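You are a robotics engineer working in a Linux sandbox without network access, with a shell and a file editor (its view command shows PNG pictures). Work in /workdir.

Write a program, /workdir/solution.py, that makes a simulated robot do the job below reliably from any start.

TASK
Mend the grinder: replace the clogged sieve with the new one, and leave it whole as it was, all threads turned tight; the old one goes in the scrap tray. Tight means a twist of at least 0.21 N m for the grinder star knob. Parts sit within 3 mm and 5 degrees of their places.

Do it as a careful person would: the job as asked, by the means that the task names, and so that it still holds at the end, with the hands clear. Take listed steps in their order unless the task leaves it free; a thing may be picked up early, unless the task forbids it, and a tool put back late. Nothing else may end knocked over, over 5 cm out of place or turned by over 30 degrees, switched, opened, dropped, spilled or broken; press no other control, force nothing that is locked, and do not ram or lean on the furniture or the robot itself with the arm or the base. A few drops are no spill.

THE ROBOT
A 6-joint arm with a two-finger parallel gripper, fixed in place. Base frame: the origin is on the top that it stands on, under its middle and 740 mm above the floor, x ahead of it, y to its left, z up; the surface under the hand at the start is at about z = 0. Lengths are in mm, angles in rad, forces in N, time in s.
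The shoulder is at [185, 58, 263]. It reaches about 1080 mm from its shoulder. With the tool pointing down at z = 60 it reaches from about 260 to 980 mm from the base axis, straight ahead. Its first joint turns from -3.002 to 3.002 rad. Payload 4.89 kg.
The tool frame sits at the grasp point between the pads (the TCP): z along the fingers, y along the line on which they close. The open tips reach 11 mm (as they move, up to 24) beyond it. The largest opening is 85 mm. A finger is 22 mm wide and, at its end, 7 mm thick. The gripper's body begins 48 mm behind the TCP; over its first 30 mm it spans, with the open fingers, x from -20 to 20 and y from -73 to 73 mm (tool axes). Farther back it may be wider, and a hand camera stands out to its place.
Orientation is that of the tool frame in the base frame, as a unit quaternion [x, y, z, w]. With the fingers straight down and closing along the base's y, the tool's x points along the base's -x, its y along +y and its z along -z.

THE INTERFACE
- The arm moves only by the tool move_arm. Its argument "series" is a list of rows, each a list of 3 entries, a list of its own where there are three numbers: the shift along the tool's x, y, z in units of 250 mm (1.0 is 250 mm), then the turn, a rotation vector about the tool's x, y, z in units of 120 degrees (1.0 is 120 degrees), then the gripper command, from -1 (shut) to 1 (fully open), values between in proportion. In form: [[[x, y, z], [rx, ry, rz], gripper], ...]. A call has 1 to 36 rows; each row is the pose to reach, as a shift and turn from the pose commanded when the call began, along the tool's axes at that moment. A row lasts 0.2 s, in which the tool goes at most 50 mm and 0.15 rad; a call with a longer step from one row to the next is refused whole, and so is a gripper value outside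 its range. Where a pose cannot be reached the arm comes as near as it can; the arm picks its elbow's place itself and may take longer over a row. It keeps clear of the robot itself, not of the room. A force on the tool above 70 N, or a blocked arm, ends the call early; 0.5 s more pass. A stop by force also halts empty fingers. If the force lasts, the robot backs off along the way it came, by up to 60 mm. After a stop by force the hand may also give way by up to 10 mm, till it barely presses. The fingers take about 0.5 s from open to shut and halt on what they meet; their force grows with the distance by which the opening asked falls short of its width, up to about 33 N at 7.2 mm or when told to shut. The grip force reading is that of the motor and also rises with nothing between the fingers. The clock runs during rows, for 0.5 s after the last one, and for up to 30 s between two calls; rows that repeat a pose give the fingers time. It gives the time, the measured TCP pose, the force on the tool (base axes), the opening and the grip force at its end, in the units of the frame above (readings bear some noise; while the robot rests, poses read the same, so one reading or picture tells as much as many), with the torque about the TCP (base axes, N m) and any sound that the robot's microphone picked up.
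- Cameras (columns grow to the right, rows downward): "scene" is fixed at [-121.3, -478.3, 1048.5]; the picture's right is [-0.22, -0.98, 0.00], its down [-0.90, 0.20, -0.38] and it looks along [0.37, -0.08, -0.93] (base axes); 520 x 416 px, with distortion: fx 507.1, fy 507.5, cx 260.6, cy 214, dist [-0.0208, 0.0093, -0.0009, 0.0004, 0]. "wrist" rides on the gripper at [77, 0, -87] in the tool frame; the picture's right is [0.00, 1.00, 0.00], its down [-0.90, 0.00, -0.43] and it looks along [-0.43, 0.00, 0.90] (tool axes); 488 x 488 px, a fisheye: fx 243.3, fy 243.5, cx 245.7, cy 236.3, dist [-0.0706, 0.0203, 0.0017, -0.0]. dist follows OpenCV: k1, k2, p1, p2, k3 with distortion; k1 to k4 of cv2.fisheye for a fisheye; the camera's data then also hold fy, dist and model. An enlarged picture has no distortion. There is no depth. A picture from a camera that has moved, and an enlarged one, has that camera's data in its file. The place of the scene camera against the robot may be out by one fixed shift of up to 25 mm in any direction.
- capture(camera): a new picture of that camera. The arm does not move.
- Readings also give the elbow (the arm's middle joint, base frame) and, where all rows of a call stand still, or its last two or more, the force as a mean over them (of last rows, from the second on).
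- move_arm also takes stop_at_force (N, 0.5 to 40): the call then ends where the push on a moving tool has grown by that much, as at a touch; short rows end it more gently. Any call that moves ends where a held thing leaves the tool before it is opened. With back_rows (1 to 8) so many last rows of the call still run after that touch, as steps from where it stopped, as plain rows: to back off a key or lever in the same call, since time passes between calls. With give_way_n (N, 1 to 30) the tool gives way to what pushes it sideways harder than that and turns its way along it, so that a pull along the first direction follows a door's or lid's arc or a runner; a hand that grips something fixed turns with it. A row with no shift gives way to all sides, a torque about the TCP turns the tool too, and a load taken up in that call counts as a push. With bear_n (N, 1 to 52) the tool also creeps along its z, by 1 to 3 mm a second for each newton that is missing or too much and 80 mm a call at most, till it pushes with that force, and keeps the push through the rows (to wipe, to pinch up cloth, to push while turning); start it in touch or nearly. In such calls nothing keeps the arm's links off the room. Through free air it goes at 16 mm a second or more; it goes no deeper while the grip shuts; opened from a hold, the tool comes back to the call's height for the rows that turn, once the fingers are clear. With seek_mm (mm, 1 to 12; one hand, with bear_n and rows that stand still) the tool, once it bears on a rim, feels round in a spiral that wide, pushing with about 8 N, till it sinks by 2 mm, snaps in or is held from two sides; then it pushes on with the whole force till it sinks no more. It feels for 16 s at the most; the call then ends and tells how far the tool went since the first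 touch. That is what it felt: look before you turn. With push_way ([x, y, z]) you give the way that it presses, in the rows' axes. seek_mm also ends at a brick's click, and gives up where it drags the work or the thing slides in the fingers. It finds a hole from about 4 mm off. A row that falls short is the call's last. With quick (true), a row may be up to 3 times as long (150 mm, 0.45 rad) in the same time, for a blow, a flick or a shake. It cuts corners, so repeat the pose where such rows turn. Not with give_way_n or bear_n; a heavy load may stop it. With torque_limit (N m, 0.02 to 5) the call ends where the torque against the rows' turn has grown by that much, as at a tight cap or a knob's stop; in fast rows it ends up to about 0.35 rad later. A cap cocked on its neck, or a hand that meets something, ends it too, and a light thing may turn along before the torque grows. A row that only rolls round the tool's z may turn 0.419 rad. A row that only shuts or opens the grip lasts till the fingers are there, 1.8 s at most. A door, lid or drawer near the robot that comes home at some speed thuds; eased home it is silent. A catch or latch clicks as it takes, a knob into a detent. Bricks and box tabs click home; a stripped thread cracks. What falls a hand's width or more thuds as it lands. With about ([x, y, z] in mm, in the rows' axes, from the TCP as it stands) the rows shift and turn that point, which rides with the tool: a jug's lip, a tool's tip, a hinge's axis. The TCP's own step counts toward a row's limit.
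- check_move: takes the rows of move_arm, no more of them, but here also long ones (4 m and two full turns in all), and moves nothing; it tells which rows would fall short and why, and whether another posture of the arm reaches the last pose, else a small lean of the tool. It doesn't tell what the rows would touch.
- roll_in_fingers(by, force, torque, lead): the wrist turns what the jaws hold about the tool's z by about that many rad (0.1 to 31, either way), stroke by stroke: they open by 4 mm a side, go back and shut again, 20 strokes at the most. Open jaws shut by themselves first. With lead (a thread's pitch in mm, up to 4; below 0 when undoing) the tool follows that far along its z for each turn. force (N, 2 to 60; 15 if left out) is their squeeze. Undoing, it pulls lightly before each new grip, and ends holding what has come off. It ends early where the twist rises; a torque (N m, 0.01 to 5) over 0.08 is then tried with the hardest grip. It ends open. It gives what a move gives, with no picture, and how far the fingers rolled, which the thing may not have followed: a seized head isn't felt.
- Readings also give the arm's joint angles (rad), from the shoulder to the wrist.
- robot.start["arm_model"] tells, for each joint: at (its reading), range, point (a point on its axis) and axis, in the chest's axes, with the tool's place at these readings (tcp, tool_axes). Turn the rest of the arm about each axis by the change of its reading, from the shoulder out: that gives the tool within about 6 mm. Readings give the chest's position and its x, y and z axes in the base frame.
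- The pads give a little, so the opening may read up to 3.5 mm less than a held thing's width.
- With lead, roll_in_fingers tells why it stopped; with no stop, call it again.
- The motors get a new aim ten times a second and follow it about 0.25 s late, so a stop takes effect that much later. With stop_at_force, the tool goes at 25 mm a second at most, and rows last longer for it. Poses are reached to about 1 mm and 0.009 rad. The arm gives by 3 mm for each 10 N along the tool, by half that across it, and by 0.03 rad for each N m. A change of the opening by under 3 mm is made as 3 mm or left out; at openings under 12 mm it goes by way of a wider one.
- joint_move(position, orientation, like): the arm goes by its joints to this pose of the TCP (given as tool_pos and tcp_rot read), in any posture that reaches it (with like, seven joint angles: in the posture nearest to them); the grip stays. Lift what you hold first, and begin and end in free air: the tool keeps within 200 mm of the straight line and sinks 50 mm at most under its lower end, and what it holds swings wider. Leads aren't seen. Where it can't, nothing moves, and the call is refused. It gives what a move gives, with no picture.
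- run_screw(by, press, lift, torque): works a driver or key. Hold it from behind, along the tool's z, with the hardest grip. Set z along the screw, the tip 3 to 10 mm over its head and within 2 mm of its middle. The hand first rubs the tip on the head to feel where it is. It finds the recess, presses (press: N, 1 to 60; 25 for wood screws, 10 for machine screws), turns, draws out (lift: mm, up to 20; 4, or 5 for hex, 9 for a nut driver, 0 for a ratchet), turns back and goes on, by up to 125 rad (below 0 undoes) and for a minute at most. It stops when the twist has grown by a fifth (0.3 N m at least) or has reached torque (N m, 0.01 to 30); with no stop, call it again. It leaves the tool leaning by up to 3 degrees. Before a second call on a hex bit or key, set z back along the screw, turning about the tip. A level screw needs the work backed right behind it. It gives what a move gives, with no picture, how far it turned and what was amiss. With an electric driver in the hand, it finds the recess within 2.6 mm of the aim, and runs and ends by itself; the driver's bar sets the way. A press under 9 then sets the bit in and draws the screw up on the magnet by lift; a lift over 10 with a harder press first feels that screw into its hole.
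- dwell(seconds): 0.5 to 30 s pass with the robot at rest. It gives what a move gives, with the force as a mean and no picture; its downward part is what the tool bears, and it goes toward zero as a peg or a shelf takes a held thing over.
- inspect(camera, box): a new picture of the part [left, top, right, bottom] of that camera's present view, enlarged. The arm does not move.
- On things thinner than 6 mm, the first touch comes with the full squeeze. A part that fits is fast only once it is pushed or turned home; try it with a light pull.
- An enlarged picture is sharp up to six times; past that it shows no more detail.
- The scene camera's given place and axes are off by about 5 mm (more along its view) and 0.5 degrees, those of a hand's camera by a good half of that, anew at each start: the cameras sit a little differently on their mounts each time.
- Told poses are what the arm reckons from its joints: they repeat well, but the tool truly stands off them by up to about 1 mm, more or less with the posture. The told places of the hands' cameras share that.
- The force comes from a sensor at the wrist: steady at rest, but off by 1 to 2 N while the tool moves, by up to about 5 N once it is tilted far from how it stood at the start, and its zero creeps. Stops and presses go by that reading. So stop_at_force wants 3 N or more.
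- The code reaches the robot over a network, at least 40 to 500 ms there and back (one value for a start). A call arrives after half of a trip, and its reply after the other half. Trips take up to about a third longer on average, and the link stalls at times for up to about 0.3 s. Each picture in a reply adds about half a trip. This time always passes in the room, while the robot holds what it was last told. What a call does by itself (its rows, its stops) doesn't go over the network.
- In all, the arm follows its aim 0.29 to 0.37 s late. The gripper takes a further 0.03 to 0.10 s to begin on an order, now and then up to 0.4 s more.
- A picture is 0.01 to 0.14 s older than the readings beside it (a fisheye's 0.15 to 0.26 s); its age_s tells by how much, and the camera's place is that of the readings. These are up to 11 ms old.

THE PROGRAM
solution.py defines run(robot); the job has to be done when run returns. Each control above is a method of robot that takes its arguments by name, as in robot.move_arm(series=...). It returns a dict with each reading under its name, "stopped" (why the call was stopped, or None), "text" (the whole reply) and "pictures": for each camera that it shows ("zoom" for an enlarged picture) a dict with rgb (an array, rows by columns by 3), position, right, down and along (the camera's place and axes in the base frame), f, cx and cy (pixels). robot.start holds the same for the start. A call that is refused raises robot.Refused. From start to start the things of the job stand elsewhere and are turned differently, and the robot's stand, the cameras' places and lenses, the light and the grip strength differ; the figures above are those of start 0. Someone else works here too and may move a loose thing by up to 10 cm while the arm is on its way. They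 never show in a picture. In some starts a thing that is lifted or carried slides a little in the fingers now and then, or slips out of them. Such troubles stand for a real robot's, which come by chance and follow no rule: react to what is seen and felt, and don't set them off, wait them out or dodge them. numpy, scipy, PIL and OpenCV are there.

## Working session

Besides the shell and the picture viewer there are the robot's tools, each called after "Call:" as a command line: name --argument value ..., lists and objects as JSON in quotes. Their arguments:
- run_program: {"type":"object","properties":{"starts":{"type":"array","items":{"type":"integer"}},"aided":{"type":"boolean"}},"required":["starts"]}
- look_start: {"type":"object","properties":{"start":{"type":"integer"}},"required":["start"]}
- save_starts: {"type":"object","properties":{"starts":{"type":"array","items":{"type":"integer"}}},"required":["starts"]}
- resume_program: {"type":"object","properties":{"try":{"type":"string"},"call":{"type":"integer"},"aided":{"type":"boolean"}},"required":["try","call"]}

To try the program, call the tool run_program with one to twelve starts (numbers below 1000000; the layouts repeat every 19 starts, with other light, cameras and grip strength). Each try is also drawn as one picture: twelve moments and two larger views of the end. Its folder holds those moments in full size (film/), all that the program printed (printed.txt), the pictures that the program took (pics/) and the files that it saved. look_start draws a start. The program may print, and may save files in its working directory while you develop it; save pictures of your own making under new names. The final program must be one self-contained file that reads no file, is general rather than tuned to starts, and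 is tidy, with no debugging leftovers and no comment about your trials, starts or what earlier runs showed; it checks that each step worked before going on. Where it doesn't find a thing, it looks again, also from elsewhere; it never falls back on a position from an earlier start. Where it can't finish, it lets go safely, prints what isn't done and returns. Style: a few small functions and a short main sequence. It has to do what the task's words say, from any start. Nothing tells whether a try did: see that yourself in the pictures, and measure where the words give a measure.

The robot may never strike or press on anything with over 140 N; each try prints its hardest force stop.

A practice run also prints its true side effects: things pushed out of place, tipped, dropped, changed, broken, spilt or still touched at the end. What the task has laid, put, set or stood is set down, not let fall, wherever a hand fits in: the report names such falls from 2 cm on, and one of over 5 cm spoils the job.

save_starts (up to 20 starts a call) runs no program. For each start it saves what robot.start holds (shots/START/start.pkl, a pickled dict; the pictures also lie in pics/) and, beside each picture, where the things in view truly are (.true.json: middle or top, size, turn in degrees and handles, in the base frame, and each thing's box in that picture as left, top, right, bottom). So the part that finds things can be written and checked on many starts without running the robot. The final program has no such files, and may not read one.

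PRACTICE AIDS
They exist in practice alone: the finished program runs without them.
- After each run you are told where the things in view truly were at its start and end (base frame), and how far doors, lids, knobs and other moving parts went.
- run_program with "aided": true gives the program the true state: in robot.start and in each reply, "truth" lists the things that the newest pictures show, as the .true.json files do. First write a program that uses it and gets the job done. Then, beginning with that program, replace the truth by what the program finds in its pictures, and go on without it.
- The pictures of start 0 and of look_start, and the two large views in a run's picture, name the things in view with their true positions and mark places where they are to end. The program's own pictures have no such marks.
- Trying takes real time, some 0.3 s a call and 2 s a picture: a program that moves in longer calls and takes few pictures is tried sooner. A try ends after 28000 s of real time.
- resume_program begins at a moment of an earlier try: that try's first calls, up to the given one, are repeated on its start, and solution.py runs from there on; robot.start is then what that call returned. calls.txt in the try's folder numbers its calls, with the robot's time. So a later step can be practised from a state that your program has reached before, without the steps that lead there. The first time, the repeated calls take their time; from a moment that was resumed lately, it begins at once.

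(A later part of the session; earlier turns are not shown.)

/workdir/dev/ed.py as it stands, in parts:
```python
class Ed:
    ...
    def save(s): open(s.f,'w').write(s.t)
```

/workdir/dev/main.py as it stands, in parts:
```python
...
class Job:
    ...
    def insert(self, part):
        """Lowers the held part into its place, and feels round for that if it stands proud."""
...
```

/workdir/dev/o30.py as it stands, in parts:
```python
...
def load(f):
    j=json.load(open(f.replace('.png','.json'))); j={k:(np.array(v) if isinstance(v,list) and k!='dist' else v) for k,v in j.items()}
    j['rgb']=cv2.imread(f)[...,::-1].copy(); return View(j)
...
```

Call:
run_program --starts '[232,233,234,235,236,237,238,239,240,241,242,243]'

```text
start 232: the program ran to its end; ended at 1904 s after 787 calls; force stops 0; side effects: none; picture: runs/069_start232/film.png
truly, at the start (base frame, mm): new sieve middle [221.0, -400.0, 17.0], turned 174.0 degrees; feed throat middle [253.0, -610.0, 124.0], turned -90.0 degrees; grinder cover middle [268.0, -610.0, 128.0], turned -90.0 degrees; grinder star knob middle [323.0, -610.0, 101.0], turned -90.0 degrees; grinder star knob middle [218.0, -549.0, 101.0], turned -90.0 degrees; grinder star knob middle [218.0, -671.0, 101.0], turned -90.0 degrees; scrap tray top [248.0, -870.0, 4.0], turned -90.0 degrees; leaflet middle [535.0, -351.0, 133.0], turned -91.0 degrees
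truly, at the end (base frame, mm): feed throat middle [253.0, -611.0, 124.0], turned -90.0 degrees; grinder cover middle [268.0, -611.0, 128.0], turned -90.0 degrees; grinder star knob middle [323.0, -610.0, 100.0], turned -107.0 degrees; grinder star knob middle [218.0, -549.0, 100.0], turned -112.0 degrees; grinder star knob middle [218.0, -671.0, 100.0], turned -107.0 degrees; clogged sieve middle [247.0, -873.0, 21.0], turned -90.0 degrees; scrap tray top [248.0, -870.0, 4.0], turned -90.0 degrees; scrap tray middle [248.0, -870.0, 14.0], turned -90.0 degrees
The grinder is mended.

start 233: the program ran to its end; ended at 2022 s after 834 calls; force stops 0; side effects: none; picture: runs/069_start233/film.png
truly, at the start (base frame, mm): new sieve middle [292.0, -298.0, 17.0], turned -119.0 degrees; feed throat middle [253.0, -610.0, 124.0], turned -90.0 degrees; grinder cover middle [268.0, -610.0, 128.0], turned -90.0 degrees; grinder star knob middle [323.0, -610.0, 101.0], turned -90.0 degrees; grinder star knob middle [218.0, -549.0, 101.0], turned -90.0 degrees; grinder star knob middle [218.0, -671.0, 101.0], turned -90.0 degrees; scrap tray top [248.0, -870.0, 4.0], turned -90.0 degrees
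truly, at the end (base frame, mm): feed throat middle [253.0, -610.0, 124.0], turned -90.0 degrees; grinder cover middle [268.0, -610.0, 128.0], turned -90.0 degrees; grinder star knob middle [323.0, -610.0, 100.0], turned 57.0 degrees; grinder star knob middle [218.0, -549.0, 100.0], turned -26.0 degrees; grinder star knob middle [218.0, -671.0, 100.0], turned -14.0 degrees; clogged sieve middle [248.0, -870.0, 21.0], turned -90.0 degrees; scrap tray top [248.0, -870.0, 4.0], turned -90.0 degrees; leaflet middle [513.0, -439.0, 133.0], turned -90.0 degrees; scrap tray middle [248.0, -870.0, 14.0], turned -90.0 degrees
The grinder is mended.

start 234: the program ran to its end; ended at 1936 s after 797 calls; force stops 0; side effects: none; picture: runs/069_start234/film.png
truly, at the start (base frame, mm): new sieve middle [234.0, -371.0, 17.0], turned -105.0 degrees; feed throat middle [540.0, -323.0, 124.0], turned -45.0 degrees; grinder cover middle [550.0, -312.0, 128.0], turned -45.0 degrees; grinder star knob middle [589.0, -274.0, 101.0], turned -45.0 degrees; grinder star knob middle [472.0, -305.0, 101.0], turned -45.0 degrees; grinder star knob middle [558.0, -391.0, 101.0], turned -45.0 degrees; scrap tray top [720.0, -510.0, 4.0], turned -45.0 degrees; leaflet middle [521.0, 44.0, 133.0], turned -45.0 degrees
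truly, at the end (base frame, mm): feed throat middle [539.0, -323.0, 124.0], turned -45.0 degrees; grinder cover middle [550.0, -312.0, 128.0], turned -45.0 degrees; grinder star knob middle [589.0, -274.0, 100.0], turned -10.0 degrees; grinder star knob middle [472.0, -305.0, 100.0], turned -15.0 degrees; grinder star knob middle [558.0, -391.0, 100.0], turned 75.0 degrees; clogged sieve middle [720.0, -509.0, 21.0], turned -45.0 degrees; scrap tray top [720.0, -511.0, 4.0], turned -45.0 degrees; scrap tray middle [720.0, -511.0, 14.0], turned -45.0 degrees; leaflet middle [521.0, 44.0, 133.0], turned -45.0 degrees
The grinder is mended.

start 235: the program ran to its end; ended at 2135 s after 806 calls; force stops 0; side effects: none; picture: runs/069_start235/film.png
truly, at the start (base frame, mm): new sieve middle [385.0, -624.0, 17.0], turned 53.0 degrees; grinder cover middle [218.0, -560.0, 128.0], turned -90.0 degrees; grinder star knob middle [273.0, -560.0, 101.0], turned -90.0 degrees; grinder star knob middle [168.0, -499.0, 101.0], turned -90.0 degrees; grinder star knob middle [168.0, -621.0, 101.0], turned -90.0 degrees; scrap tray top [198.0, -820.0, 4.0], turned -90.0 degrees
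truly, at the end (base frame, mm): feed throat middle [202.0, -561.0, 124.0], turned -90.0 degrees; grinder cover middle [217.0, -560.0, 128.0], turned -90.0 degrees; grinder star knob middle [273.0, -560.0, 100.0], turned 107.0 degrees; grinder star knob middle [168.0, -499.0, 100.0], turned -71.0 degrees; grinder star knob middle [168.0, -621.0, 100.0], turned -65.0 degrees; clogged sieve middle [197.0, -820.0, 21.0], turned -90.0 degrees; scrap tray top [198.0, -820.0, 4.0], turned -90.0 degrees; scrap tray middle [198.0, -820.0, 14.0], turned -90.0 degrees; leaflet middle [426.0, -275.0, 133.0], turned -89.0 degrees
The grinder is mended.

start 236: the program ran to its end; ended at 1942 s after 847 calls; force stops 0; side effects: none; picture: runs/069_start236/film.png
truly, at the start (base frame, mm): new sieve middle [279.0, -405.0, 17.0], turned 109.0 degrees; feed throat middle [253.0, -610.0, 124.0], turned -90.0 degrees; grinder cover middle [268.0, -610.0, 128.0], turned -90.0 degrees; grinder star knob middle [323.0, -610.0, 101.0], turned -90.0 degrees; grinder star knob middle [218.0, -549.0, 101.0], turned -90.0 degrees; grinder star knob middle [218.0, -671.0, 101.0], turned -90.0 degrees; scrap tray top [248.0, -870.0, 4.0], turned -90.0 degrees
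truly, at the end (base frame, mm): feed throat middle [253.0, -610.0, 124.0], turned -90.0 degrees; grinder cover middle [268.0, -610.0, 128.0], turned -90.0 degrees; grinder star knob middle [323.0, -610.0, 100.0], turned -56.0 degrees; grinder star knob middle [218.0, -549.0, 100.0], turned -86.0 degrees; grinder star knob middle [218.0, -671.0, 100.0], turned -120.0 degrees; clogged sieve middle [246.0, -871.0, 21.0], turned -91.0 degrees; scrap tray top [248.0, -870.0, 4.0], turned -90.0 degrees; scrap tray middle [248.0, -870.0, 14.0], turned -90.0 degrees; leaflet middle [542.0, -397.0, 133.0], turned -89.0 degrees
Trying again: stopped in row 26: the held thing left the tool; the commanded pose is now the measured one
The grinder is mended.

start 237: the program ran to its end; ended at 1843 s after 779 calls; force stops 0; side effects: none; picture: runs/069_start237/film.png
truly, at the start (base frame, mm): new sieve middle [441.0, -191.0, 17.0], turned 76.0 degrees; feed throat middle [610.0, -252.0, 124.0], turned -45.0 degrees; grinder cover middle [621.0, -242.0, 128.0], turned -45.0 degrees; grinder star knob middle [660.0, -203.0, 101.0], turned -45.0 degrees; grinder star knob middle [543.0, -234.0, 101.0], turned -45.0 degrees; grinder star knob middle [628.0, -320.0, 101.0], turned -45.0 degrees; scrap tray top [791.0, -440.0, 4.0], turned -45.0 degrees
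truly, at the end (base frame, mm): feed throat middle [611.0, -253.0, 124.0], turned -45.0 degrees; grinder cover middle [621.0, -242.0, 128.0], turned -45.0 degrees; grinder star knob middle [660.0, -203.0, 100.0], turned -163.0 degrees; grinder star knob middle [543.0, -234.0, 100.0], turned -25.0 degrees; grinder star knob middle [628.0, -320.0, 100.0], turned -53.0 degrees; clogged sieve middle [789.0, -440.0, 21.0], turned -45.0 degrees; scrap tray top [791.0, -440.0, 4.0], turned -45.0 degrees; scrap tray middle [791.0, -440.0, 14.0], turned -45.0 degrees
The grinder is mended.

start 238: the program ran to its end; ended at 1833 s after 825 calls; force stops 0; side effects: none; picture: runs/069_start238/film.png
truly, at the start (base frame, mm): new sieve middle [307.0, -420.0, 17.0], turned -101.0 degrees; feed throat middle [253.0, -560.0, 124.0], turned -90.0 degrees; grinder cover middle [268.0, -560.0, 128.0], turned -90.0 degrees; grinder star knob middle [323.0, -560.0, 101.0], turned -90.0 degrees; grinder star knob middle [218.0, -499.0, 101.0], turned -90.0 degrees; grinder star knob middle [218.0, -621.0, 101.0], turned -90.0 degrees; scrap tray top [248.0, -820.0, 4.0], turned -90.0 degrees; scrap tray middle [248.0, -820.0, 14.0], turned -90.0 degrees; leaflet middle [501.0, -293.0, 133.0], turned -96.0 degrees
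truly, at the end (base frame, mm): feed throat middle [253.0, -560.0, 124.0], turned -86.0 degrees; grinder cover middle [269.0, -560.0, 128.0], turned -90.0 degrees; grinder star knob middle [323.0, -560.0, 100.0], turned -19.0 degrees; grinder star knob middle [218.0, -499.0, 100.0], turned -83.0 degrees; grinder star knob middle [218.0, -621.0, 100.0], turned -83.0 degrees; clogged sieve middle [248.0, -819.0, 21.0], turned -90.0 degrees; scrap tray top [248.0, -821.0, 4.0], turned -90.0 degrees; scrap tray middle [248.0, -821.0, 14.0], turned -90.0 degrees; leaflet middle [501.0, -293.0, 133.0], turned -96.0 degrees
The grinder is mended.

start 239: the program ran to its end; ended at 2019 s after 821 calls; force stops 0; side effects: none; picture: runs/069_start239/film.png
truly, at the start (base frame, mm): new sieve middle [394.0, -642.0, 17.0], turned 118.0 degrees; feed throat middle [203.0, -560.0, 124.0], turned -90.0 degrees; grinder cover middle [218.0, -560.0, 128.0], turned -90.0 degrees; grinder star knob middle [273.0, -560.0, 101.0], turned -90.0 degrees; grinder star knob middle [168.0, -499.0, 101.0], turned -90.0 degrees; grinder star knob middle [168.0, -621.0, 101.0], turned -90.0 degrees; scrap tray top [198.0, -820.0, 4.0], turned -90.0 degrees; leaflet middle [430.0, -226.0, 133.0], turned -78.0 degrees; test strip box middle [528.0, 320.0, 50.0], turned -83.0 degrees
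truly, at the end (base frame, mm): feed throat middle [203.0, -560.0, 124.0], turned -91.0 degrees; grinder cover middle [218.0, -560.0, 128.0], turned -90.0 degrees; grinder star knob middle [273.0, -560.0, 100.0], turned 35.0 degrees; grinder star knob middle [168.0, -499.0, 100.0], turned -11.0 degrees; grinder star knob middle [168.0, -621.0, 100.0], turned 35.0 degrees; clogged sieve middle [197.0, -820.0, 21.0], turned -90.0 degrees; scrap tray top [198.0, -821.0, 4.0], turned -90.0 degrees; scrap tray middle [198.0, -821.0, 14.0], turned -90.0 degrees
The grinder is mended.

start 240: the program ran to its end; ended at 2074 s after 838 calls; force stops 0; side effects: none; picture: runs/069_start240/film.png
truly, at the start (base frame, mm): new sieve middle [424.0, -346.0, 17.0], turned 0.0 degrees; grinder cover middle [550.0, -242.0, 128.0], turned -45.0 degrees; grinder star knob middle [589.0, -203.0, 101.0], turned -45.0 degrees; grinder star knob middle [472.0, -234.0, 101.0], turned -45.0 degrees; grinder star knob middle [558.0, -320.0, 101.0], turned -45.0 degrees; scrap tray top [720.0, -440.0, 4.0], turned -45.0 degrees
truly, at the end (base frame, mm): feed throat middle [540.0, -253.0, 124.0], turned -46.0 degrees; grinder cover middle [550.0, -242.0, 128.0], turned -45.0 degrees; grinder star knob middle [589.0, -203.0, 100.0], turned -16.0 degrees; grinder star knob middle [472.0, -234.0, 100.0], turned -11.0 degrees; grinder star knob middle [558.0, -320.0, 100.0], turned -66.0 degrees; clogged sieve middle [721.0, -441.0, 21.0], turned -45.0 degrees; scrap tray top [720.0, -440.0, 4.0], turned -45.0 degrees; scrap tray middle [720.0, -440.0, 14.0], turned -45.0 degrees
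The grinder is mended.

start 241: the program ran to its end; ended at 1937 s after 820 calls; force stops 0; side effects: none; picture: runs/069_start241/film.png
truly, at the start (base frame, mm): new sieve middle [438.0, -609.0, 17.0], turned -25.0 degrees; feed throat middle [203.0, -560.0, 124.0], turned -90.0 degrees; grinder cover middle [218.0, -560.0, 128.0], turned -90.0 degrees; grinder star knob middle [273.0, -560.0, 101.0], turned -90.0 degrees; grinder star knob middle [168.0, -499.0, 101.0], turned -90.0 degrees; grinder star knob middle [168.0, -621.0, 101.0], turned -90.0 degrees; scrap tray top [198.0, -820.0, 4.0], turned -90.0 degrees; leaflet middle [341.0, -244.0, 133.0], turned -102.0 degrees; scrap tray middle [198.0, -820.0, 14.0], turned -90.0 degrees
truly, at the end (base frame, mm): feed throat middle [202.0, -560.0, 124.0], turned -91.0 degrees; grinder cover middle [218.0, -561.0, 128.0], turned -90.0 degrees; grinder star knob middle [273.0, -560.0, 100.0], turned -124.0 degrees; grinder star knob middle [168.0, -499.0, 100.0], turned -104.0 degrees; grinder star knob middle [168.0, -621.0, 100.0], turned -24.0 degrees; clogged sieve middle [196.0, -822.0, 21.0], turned -90.0 degrees; scrap tray top [198.0, -820.0, 4.0], turned -90.0 degrees; scrap tray middle [198.0, -820.0, 14.0], turned -90.0 degrees; leaflet middle [341.0, -244.0, 133.0], turned -102.0 degrees
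The grinder is mended.

start 242: the program ran to its end; ended at 1894 s after 792 calls; force stops 0; side effects: none; picture: runs/069_start242/film.png
truly, at the start (base frame, mm): new sieve middle [506.0, -494.0, 17.0], turned 96.0 degrees; feed throat middle [540.0, -252.0, 124.0], turned -45.0 degrees; grinder cover middle [550.0, -242.0, 128.0], turned -45.0 degrees; grinder star knob middle [589.0, -203.0, 101.0], turned -45.0 degrees; grinder star knob middle [472.0, -234.0, 101.0], turned -45.0 degrees; grinder star knob middle [558.0, -320.0, 101.0], turned -45.0 degrees; scrap tray top [720.0, -440.0, 4.0], turned -45.0 degrees
truly, at the end (base frame, mm): feed throat middle [540.0, -252.0, 124.0], turned -46.0 degrees; grinder cover middle [550.0, -242.0, 128.0], turned -45.0 degrees; grinder star knob middle [589.0, -203.0, 100.0], turned 150.0 degrees; grinder star knob middle [472.0, -234.0, 100.0], turned -49.0 degrees; grinder star knob middle [558.0, -320.0, 100.0], turned 34.0 degrees; clogged sieve middle [721.0, -441.0, 21.0], turned -45.0 degrees; scrap tray top [720.0, -440.0, 4.0], turned -45.0 degrees; scrap tray middle [720.0, -440.0, 14.0], turned -45.0 degrees; leaflet middle [512.0, 117.0, 133.0], turned -39.0 degrees
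The grinder is mended.

start 243: the program ran to its end; ended at 1984 s after 810 calls; force stops 0; side effects: none; picture: runs/069_start243/film.png
truly, at the start (base frame, mm): new sieve middle [809.0, -212.0, 17.0], turned -12.0 degrees; grinder cover middle [590.0, -268.0, 128.0], turned -180.0 degrees; grinder star knob middle [590.0, -323.0, 101.0], turned -180.0 degrees; grinder star knob middle [651.0, -218.0, 101.0], turned -180.0 degrees; grinder star knob middle [529.0, -218.0, 101.0], turned -180.0 degrees; scrap tray top [330.0, -248.0, 4.0], turned -180.0 degrees; scrap tray middle [330.0, -248.0, 14.0], turned -180.0 degrees
truly, at the end (base frame, mm): feed throat middle [590.0, -254.0, 124.0], turned 180.0 degrees; grinder cover middle [590.0, -268.0, 128.0], turned -180.0 degrees; grinder star knob middle [590.0, -323.0, 100.0], turned 15.0 degrees; grinder star knob middle [651.0, -218.0, 100.0], turned -45.0 degrees; grinder star knob middle [529.0, -218.0, 100.0], turned 150.0 degrees; clogged sieve middle [329.0, -247.0, 21.0], turned 179.0 degrees; scrap tray top [330.0, -248.0, 4.0], turned 180.0 degrees; scrap tray middle [330.0, -248.0, 14.0], turned 180.0 degrees
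The grinder is mended.
```

```bash
cd /workdir; cat > dev/o33.py <<'EOF'
import sys, json, glob, os
sys.path.insert(0,'/workdir/dev')
import numpy as np
from PIL import Image, ImageDraw
import main as m
axes={232:(253,-610),233:(253,-610),234:(540,-323),235:(203,-560),236:(253,-610),237:(610,-252),238:(253,-560),239:(203,-560),240:(540,-252),241:(203,-560),242:(540,-252),243:(590,-253)}
W=Image.new('RGB',(300*6,300*2))
for i,(s,ax) in enumerate(axes.items()):
    d='/workdir/runs/069_start%d/pics/'%s
    Z=sorted(glob.glob(d+'*_zoom.json'),key=lambda p:int(os.path.basename(p).split('_')[0]))
    hits=[]
    for p in Z:
        c=json.load(open(p)); c={k:(np.array(v) if isinstance(v,list) and k!='dist' else v) for k,v in c.items()}
        e,a=c['position'],c['along']; q=e+a*(102.4-e[2])/a[2]
        if np.hypot(*(q[:2]-ax))<12 and abs(e[2]-(82+35+60+87))<8: hits.append(p)
    p=hits[-1]
    im=Image.open(p.replace('.json','.png')).convert('RGB').resize((300,300)); ImageDraw.Draw(im).text((4,4),'%d %s'%(s,os.path.basename(p)),fill=(255,255,0))
    W.paste(im,(300*(i%6),300*(i//6)))
W.save('/workdir/dev/a.png')
EOF
python3 dev/o33.py; cmp solution.py runs/069_start236/solution.py && echo same; cmp solution.py dev/main.py && echo clean
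```

```text
same
clean
```

View /workdir/dev/a.png

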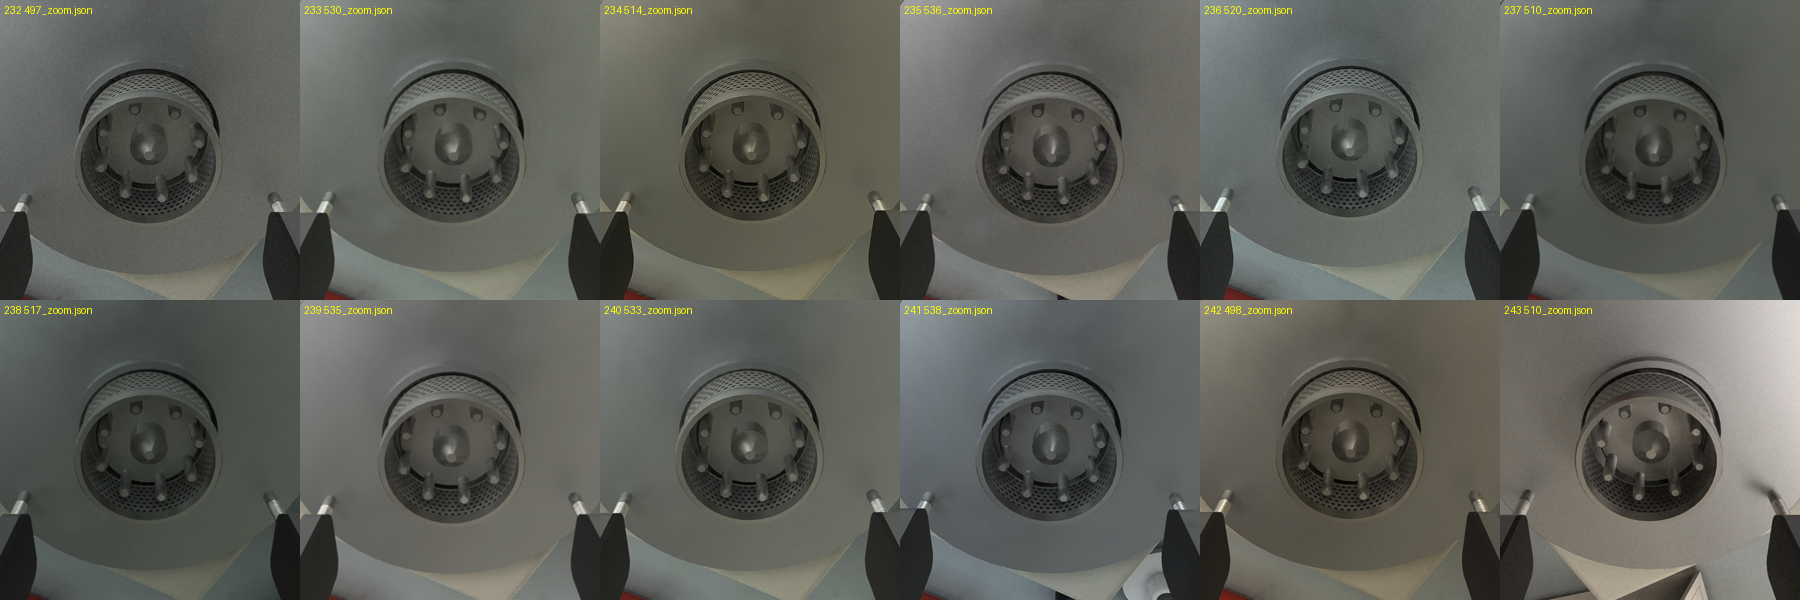

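View /workdir/runs/069_start236/film.png

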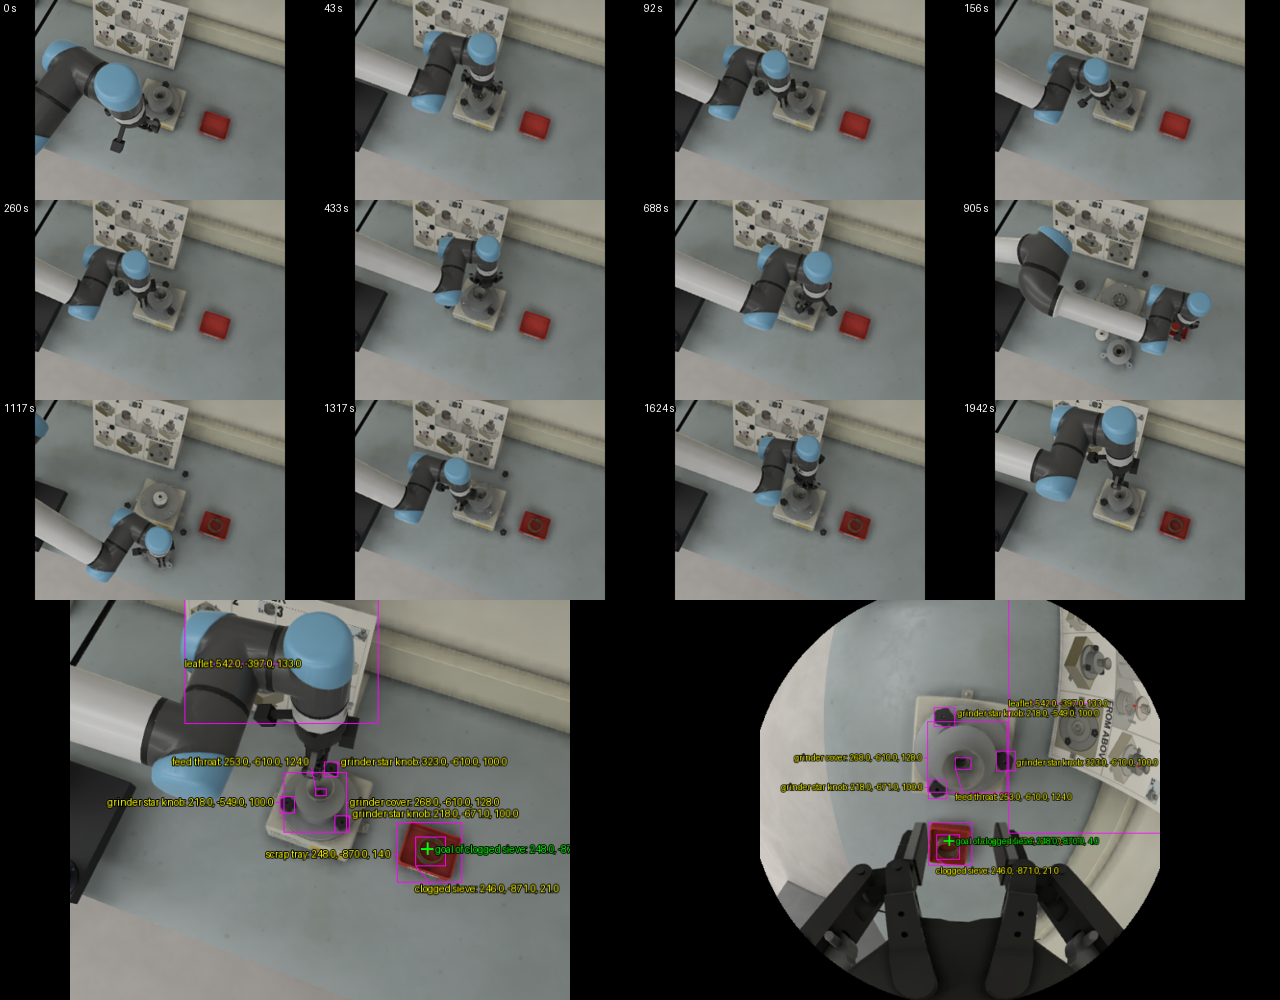

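```bash
cd /workdir; python3 - <<'EOF'
import glob,os
from PIL import Image, ImageDraw
d='/workdir/runs/069_start236/pics/'
Z=sorted(glob.glob(d+'*_zoom.png'),key=lambda p:int(os.path.basename(p).split('_')[0]))[6:]
n=10; S=170
W=Image.new('RGB',(S*n,S*((len(Z)+n-1)//n)))
for i,p in enumerate(Z):
    im=Image.open(p).convert('RGB').resize((S,S)); ImageDraw.Draw(im).text((3,3),os.path.basename(p)[:4],fill=(255,255,0)); W.paste(im,(S*(i%n),S*(i//n)))
W.save('/workdir/dev/a.png'); print(len(Z))
EOF
```

```text
44
```

View /workdir/dev/a.png

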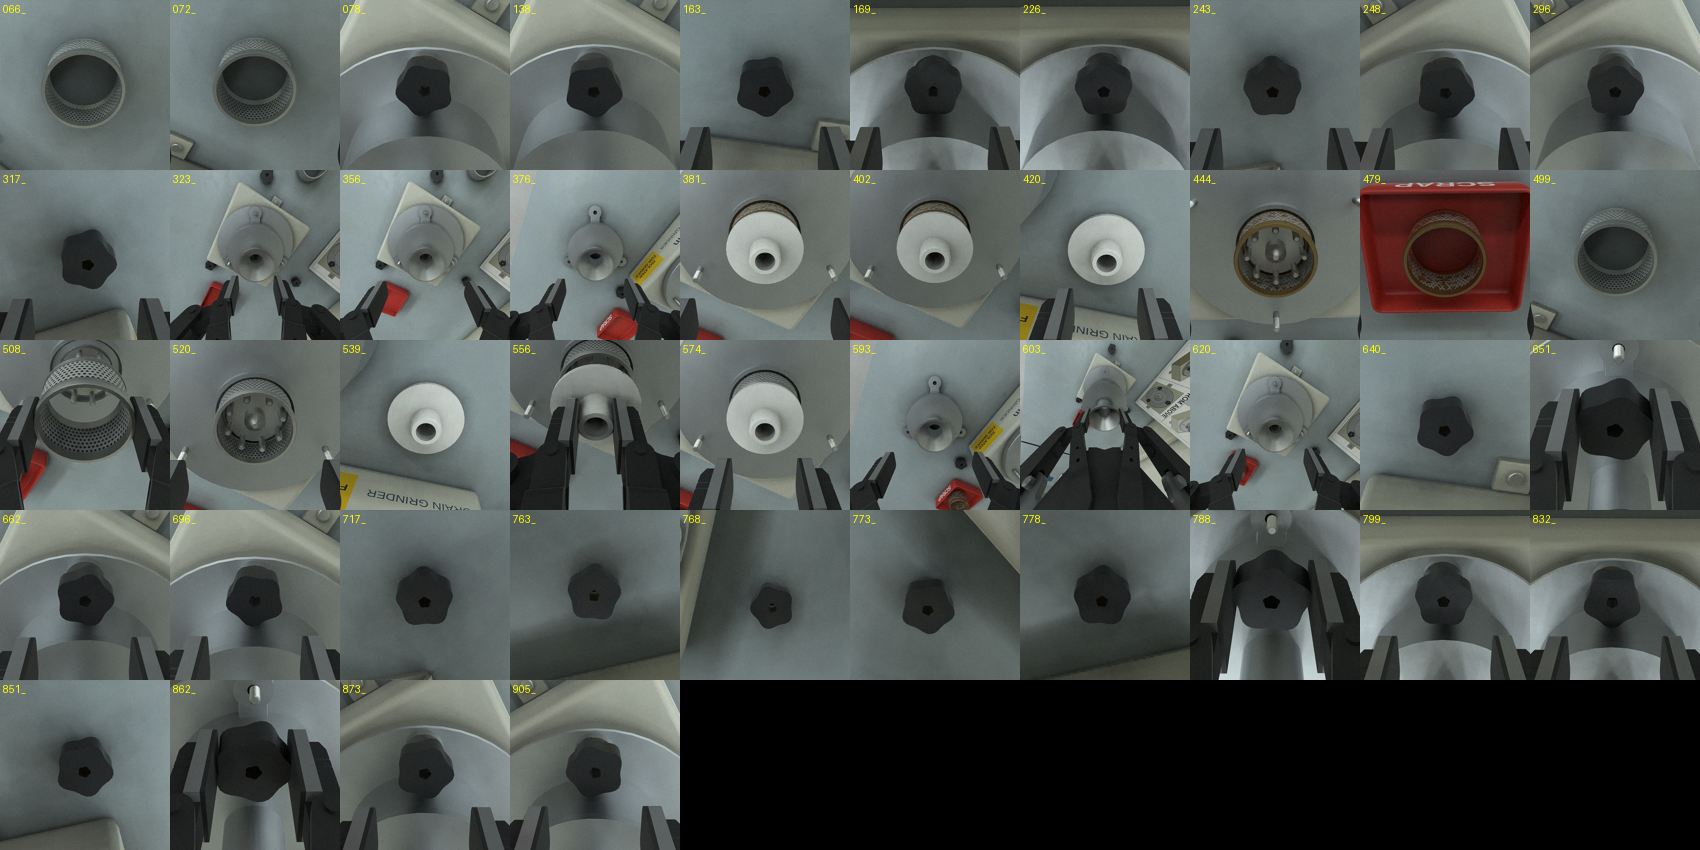

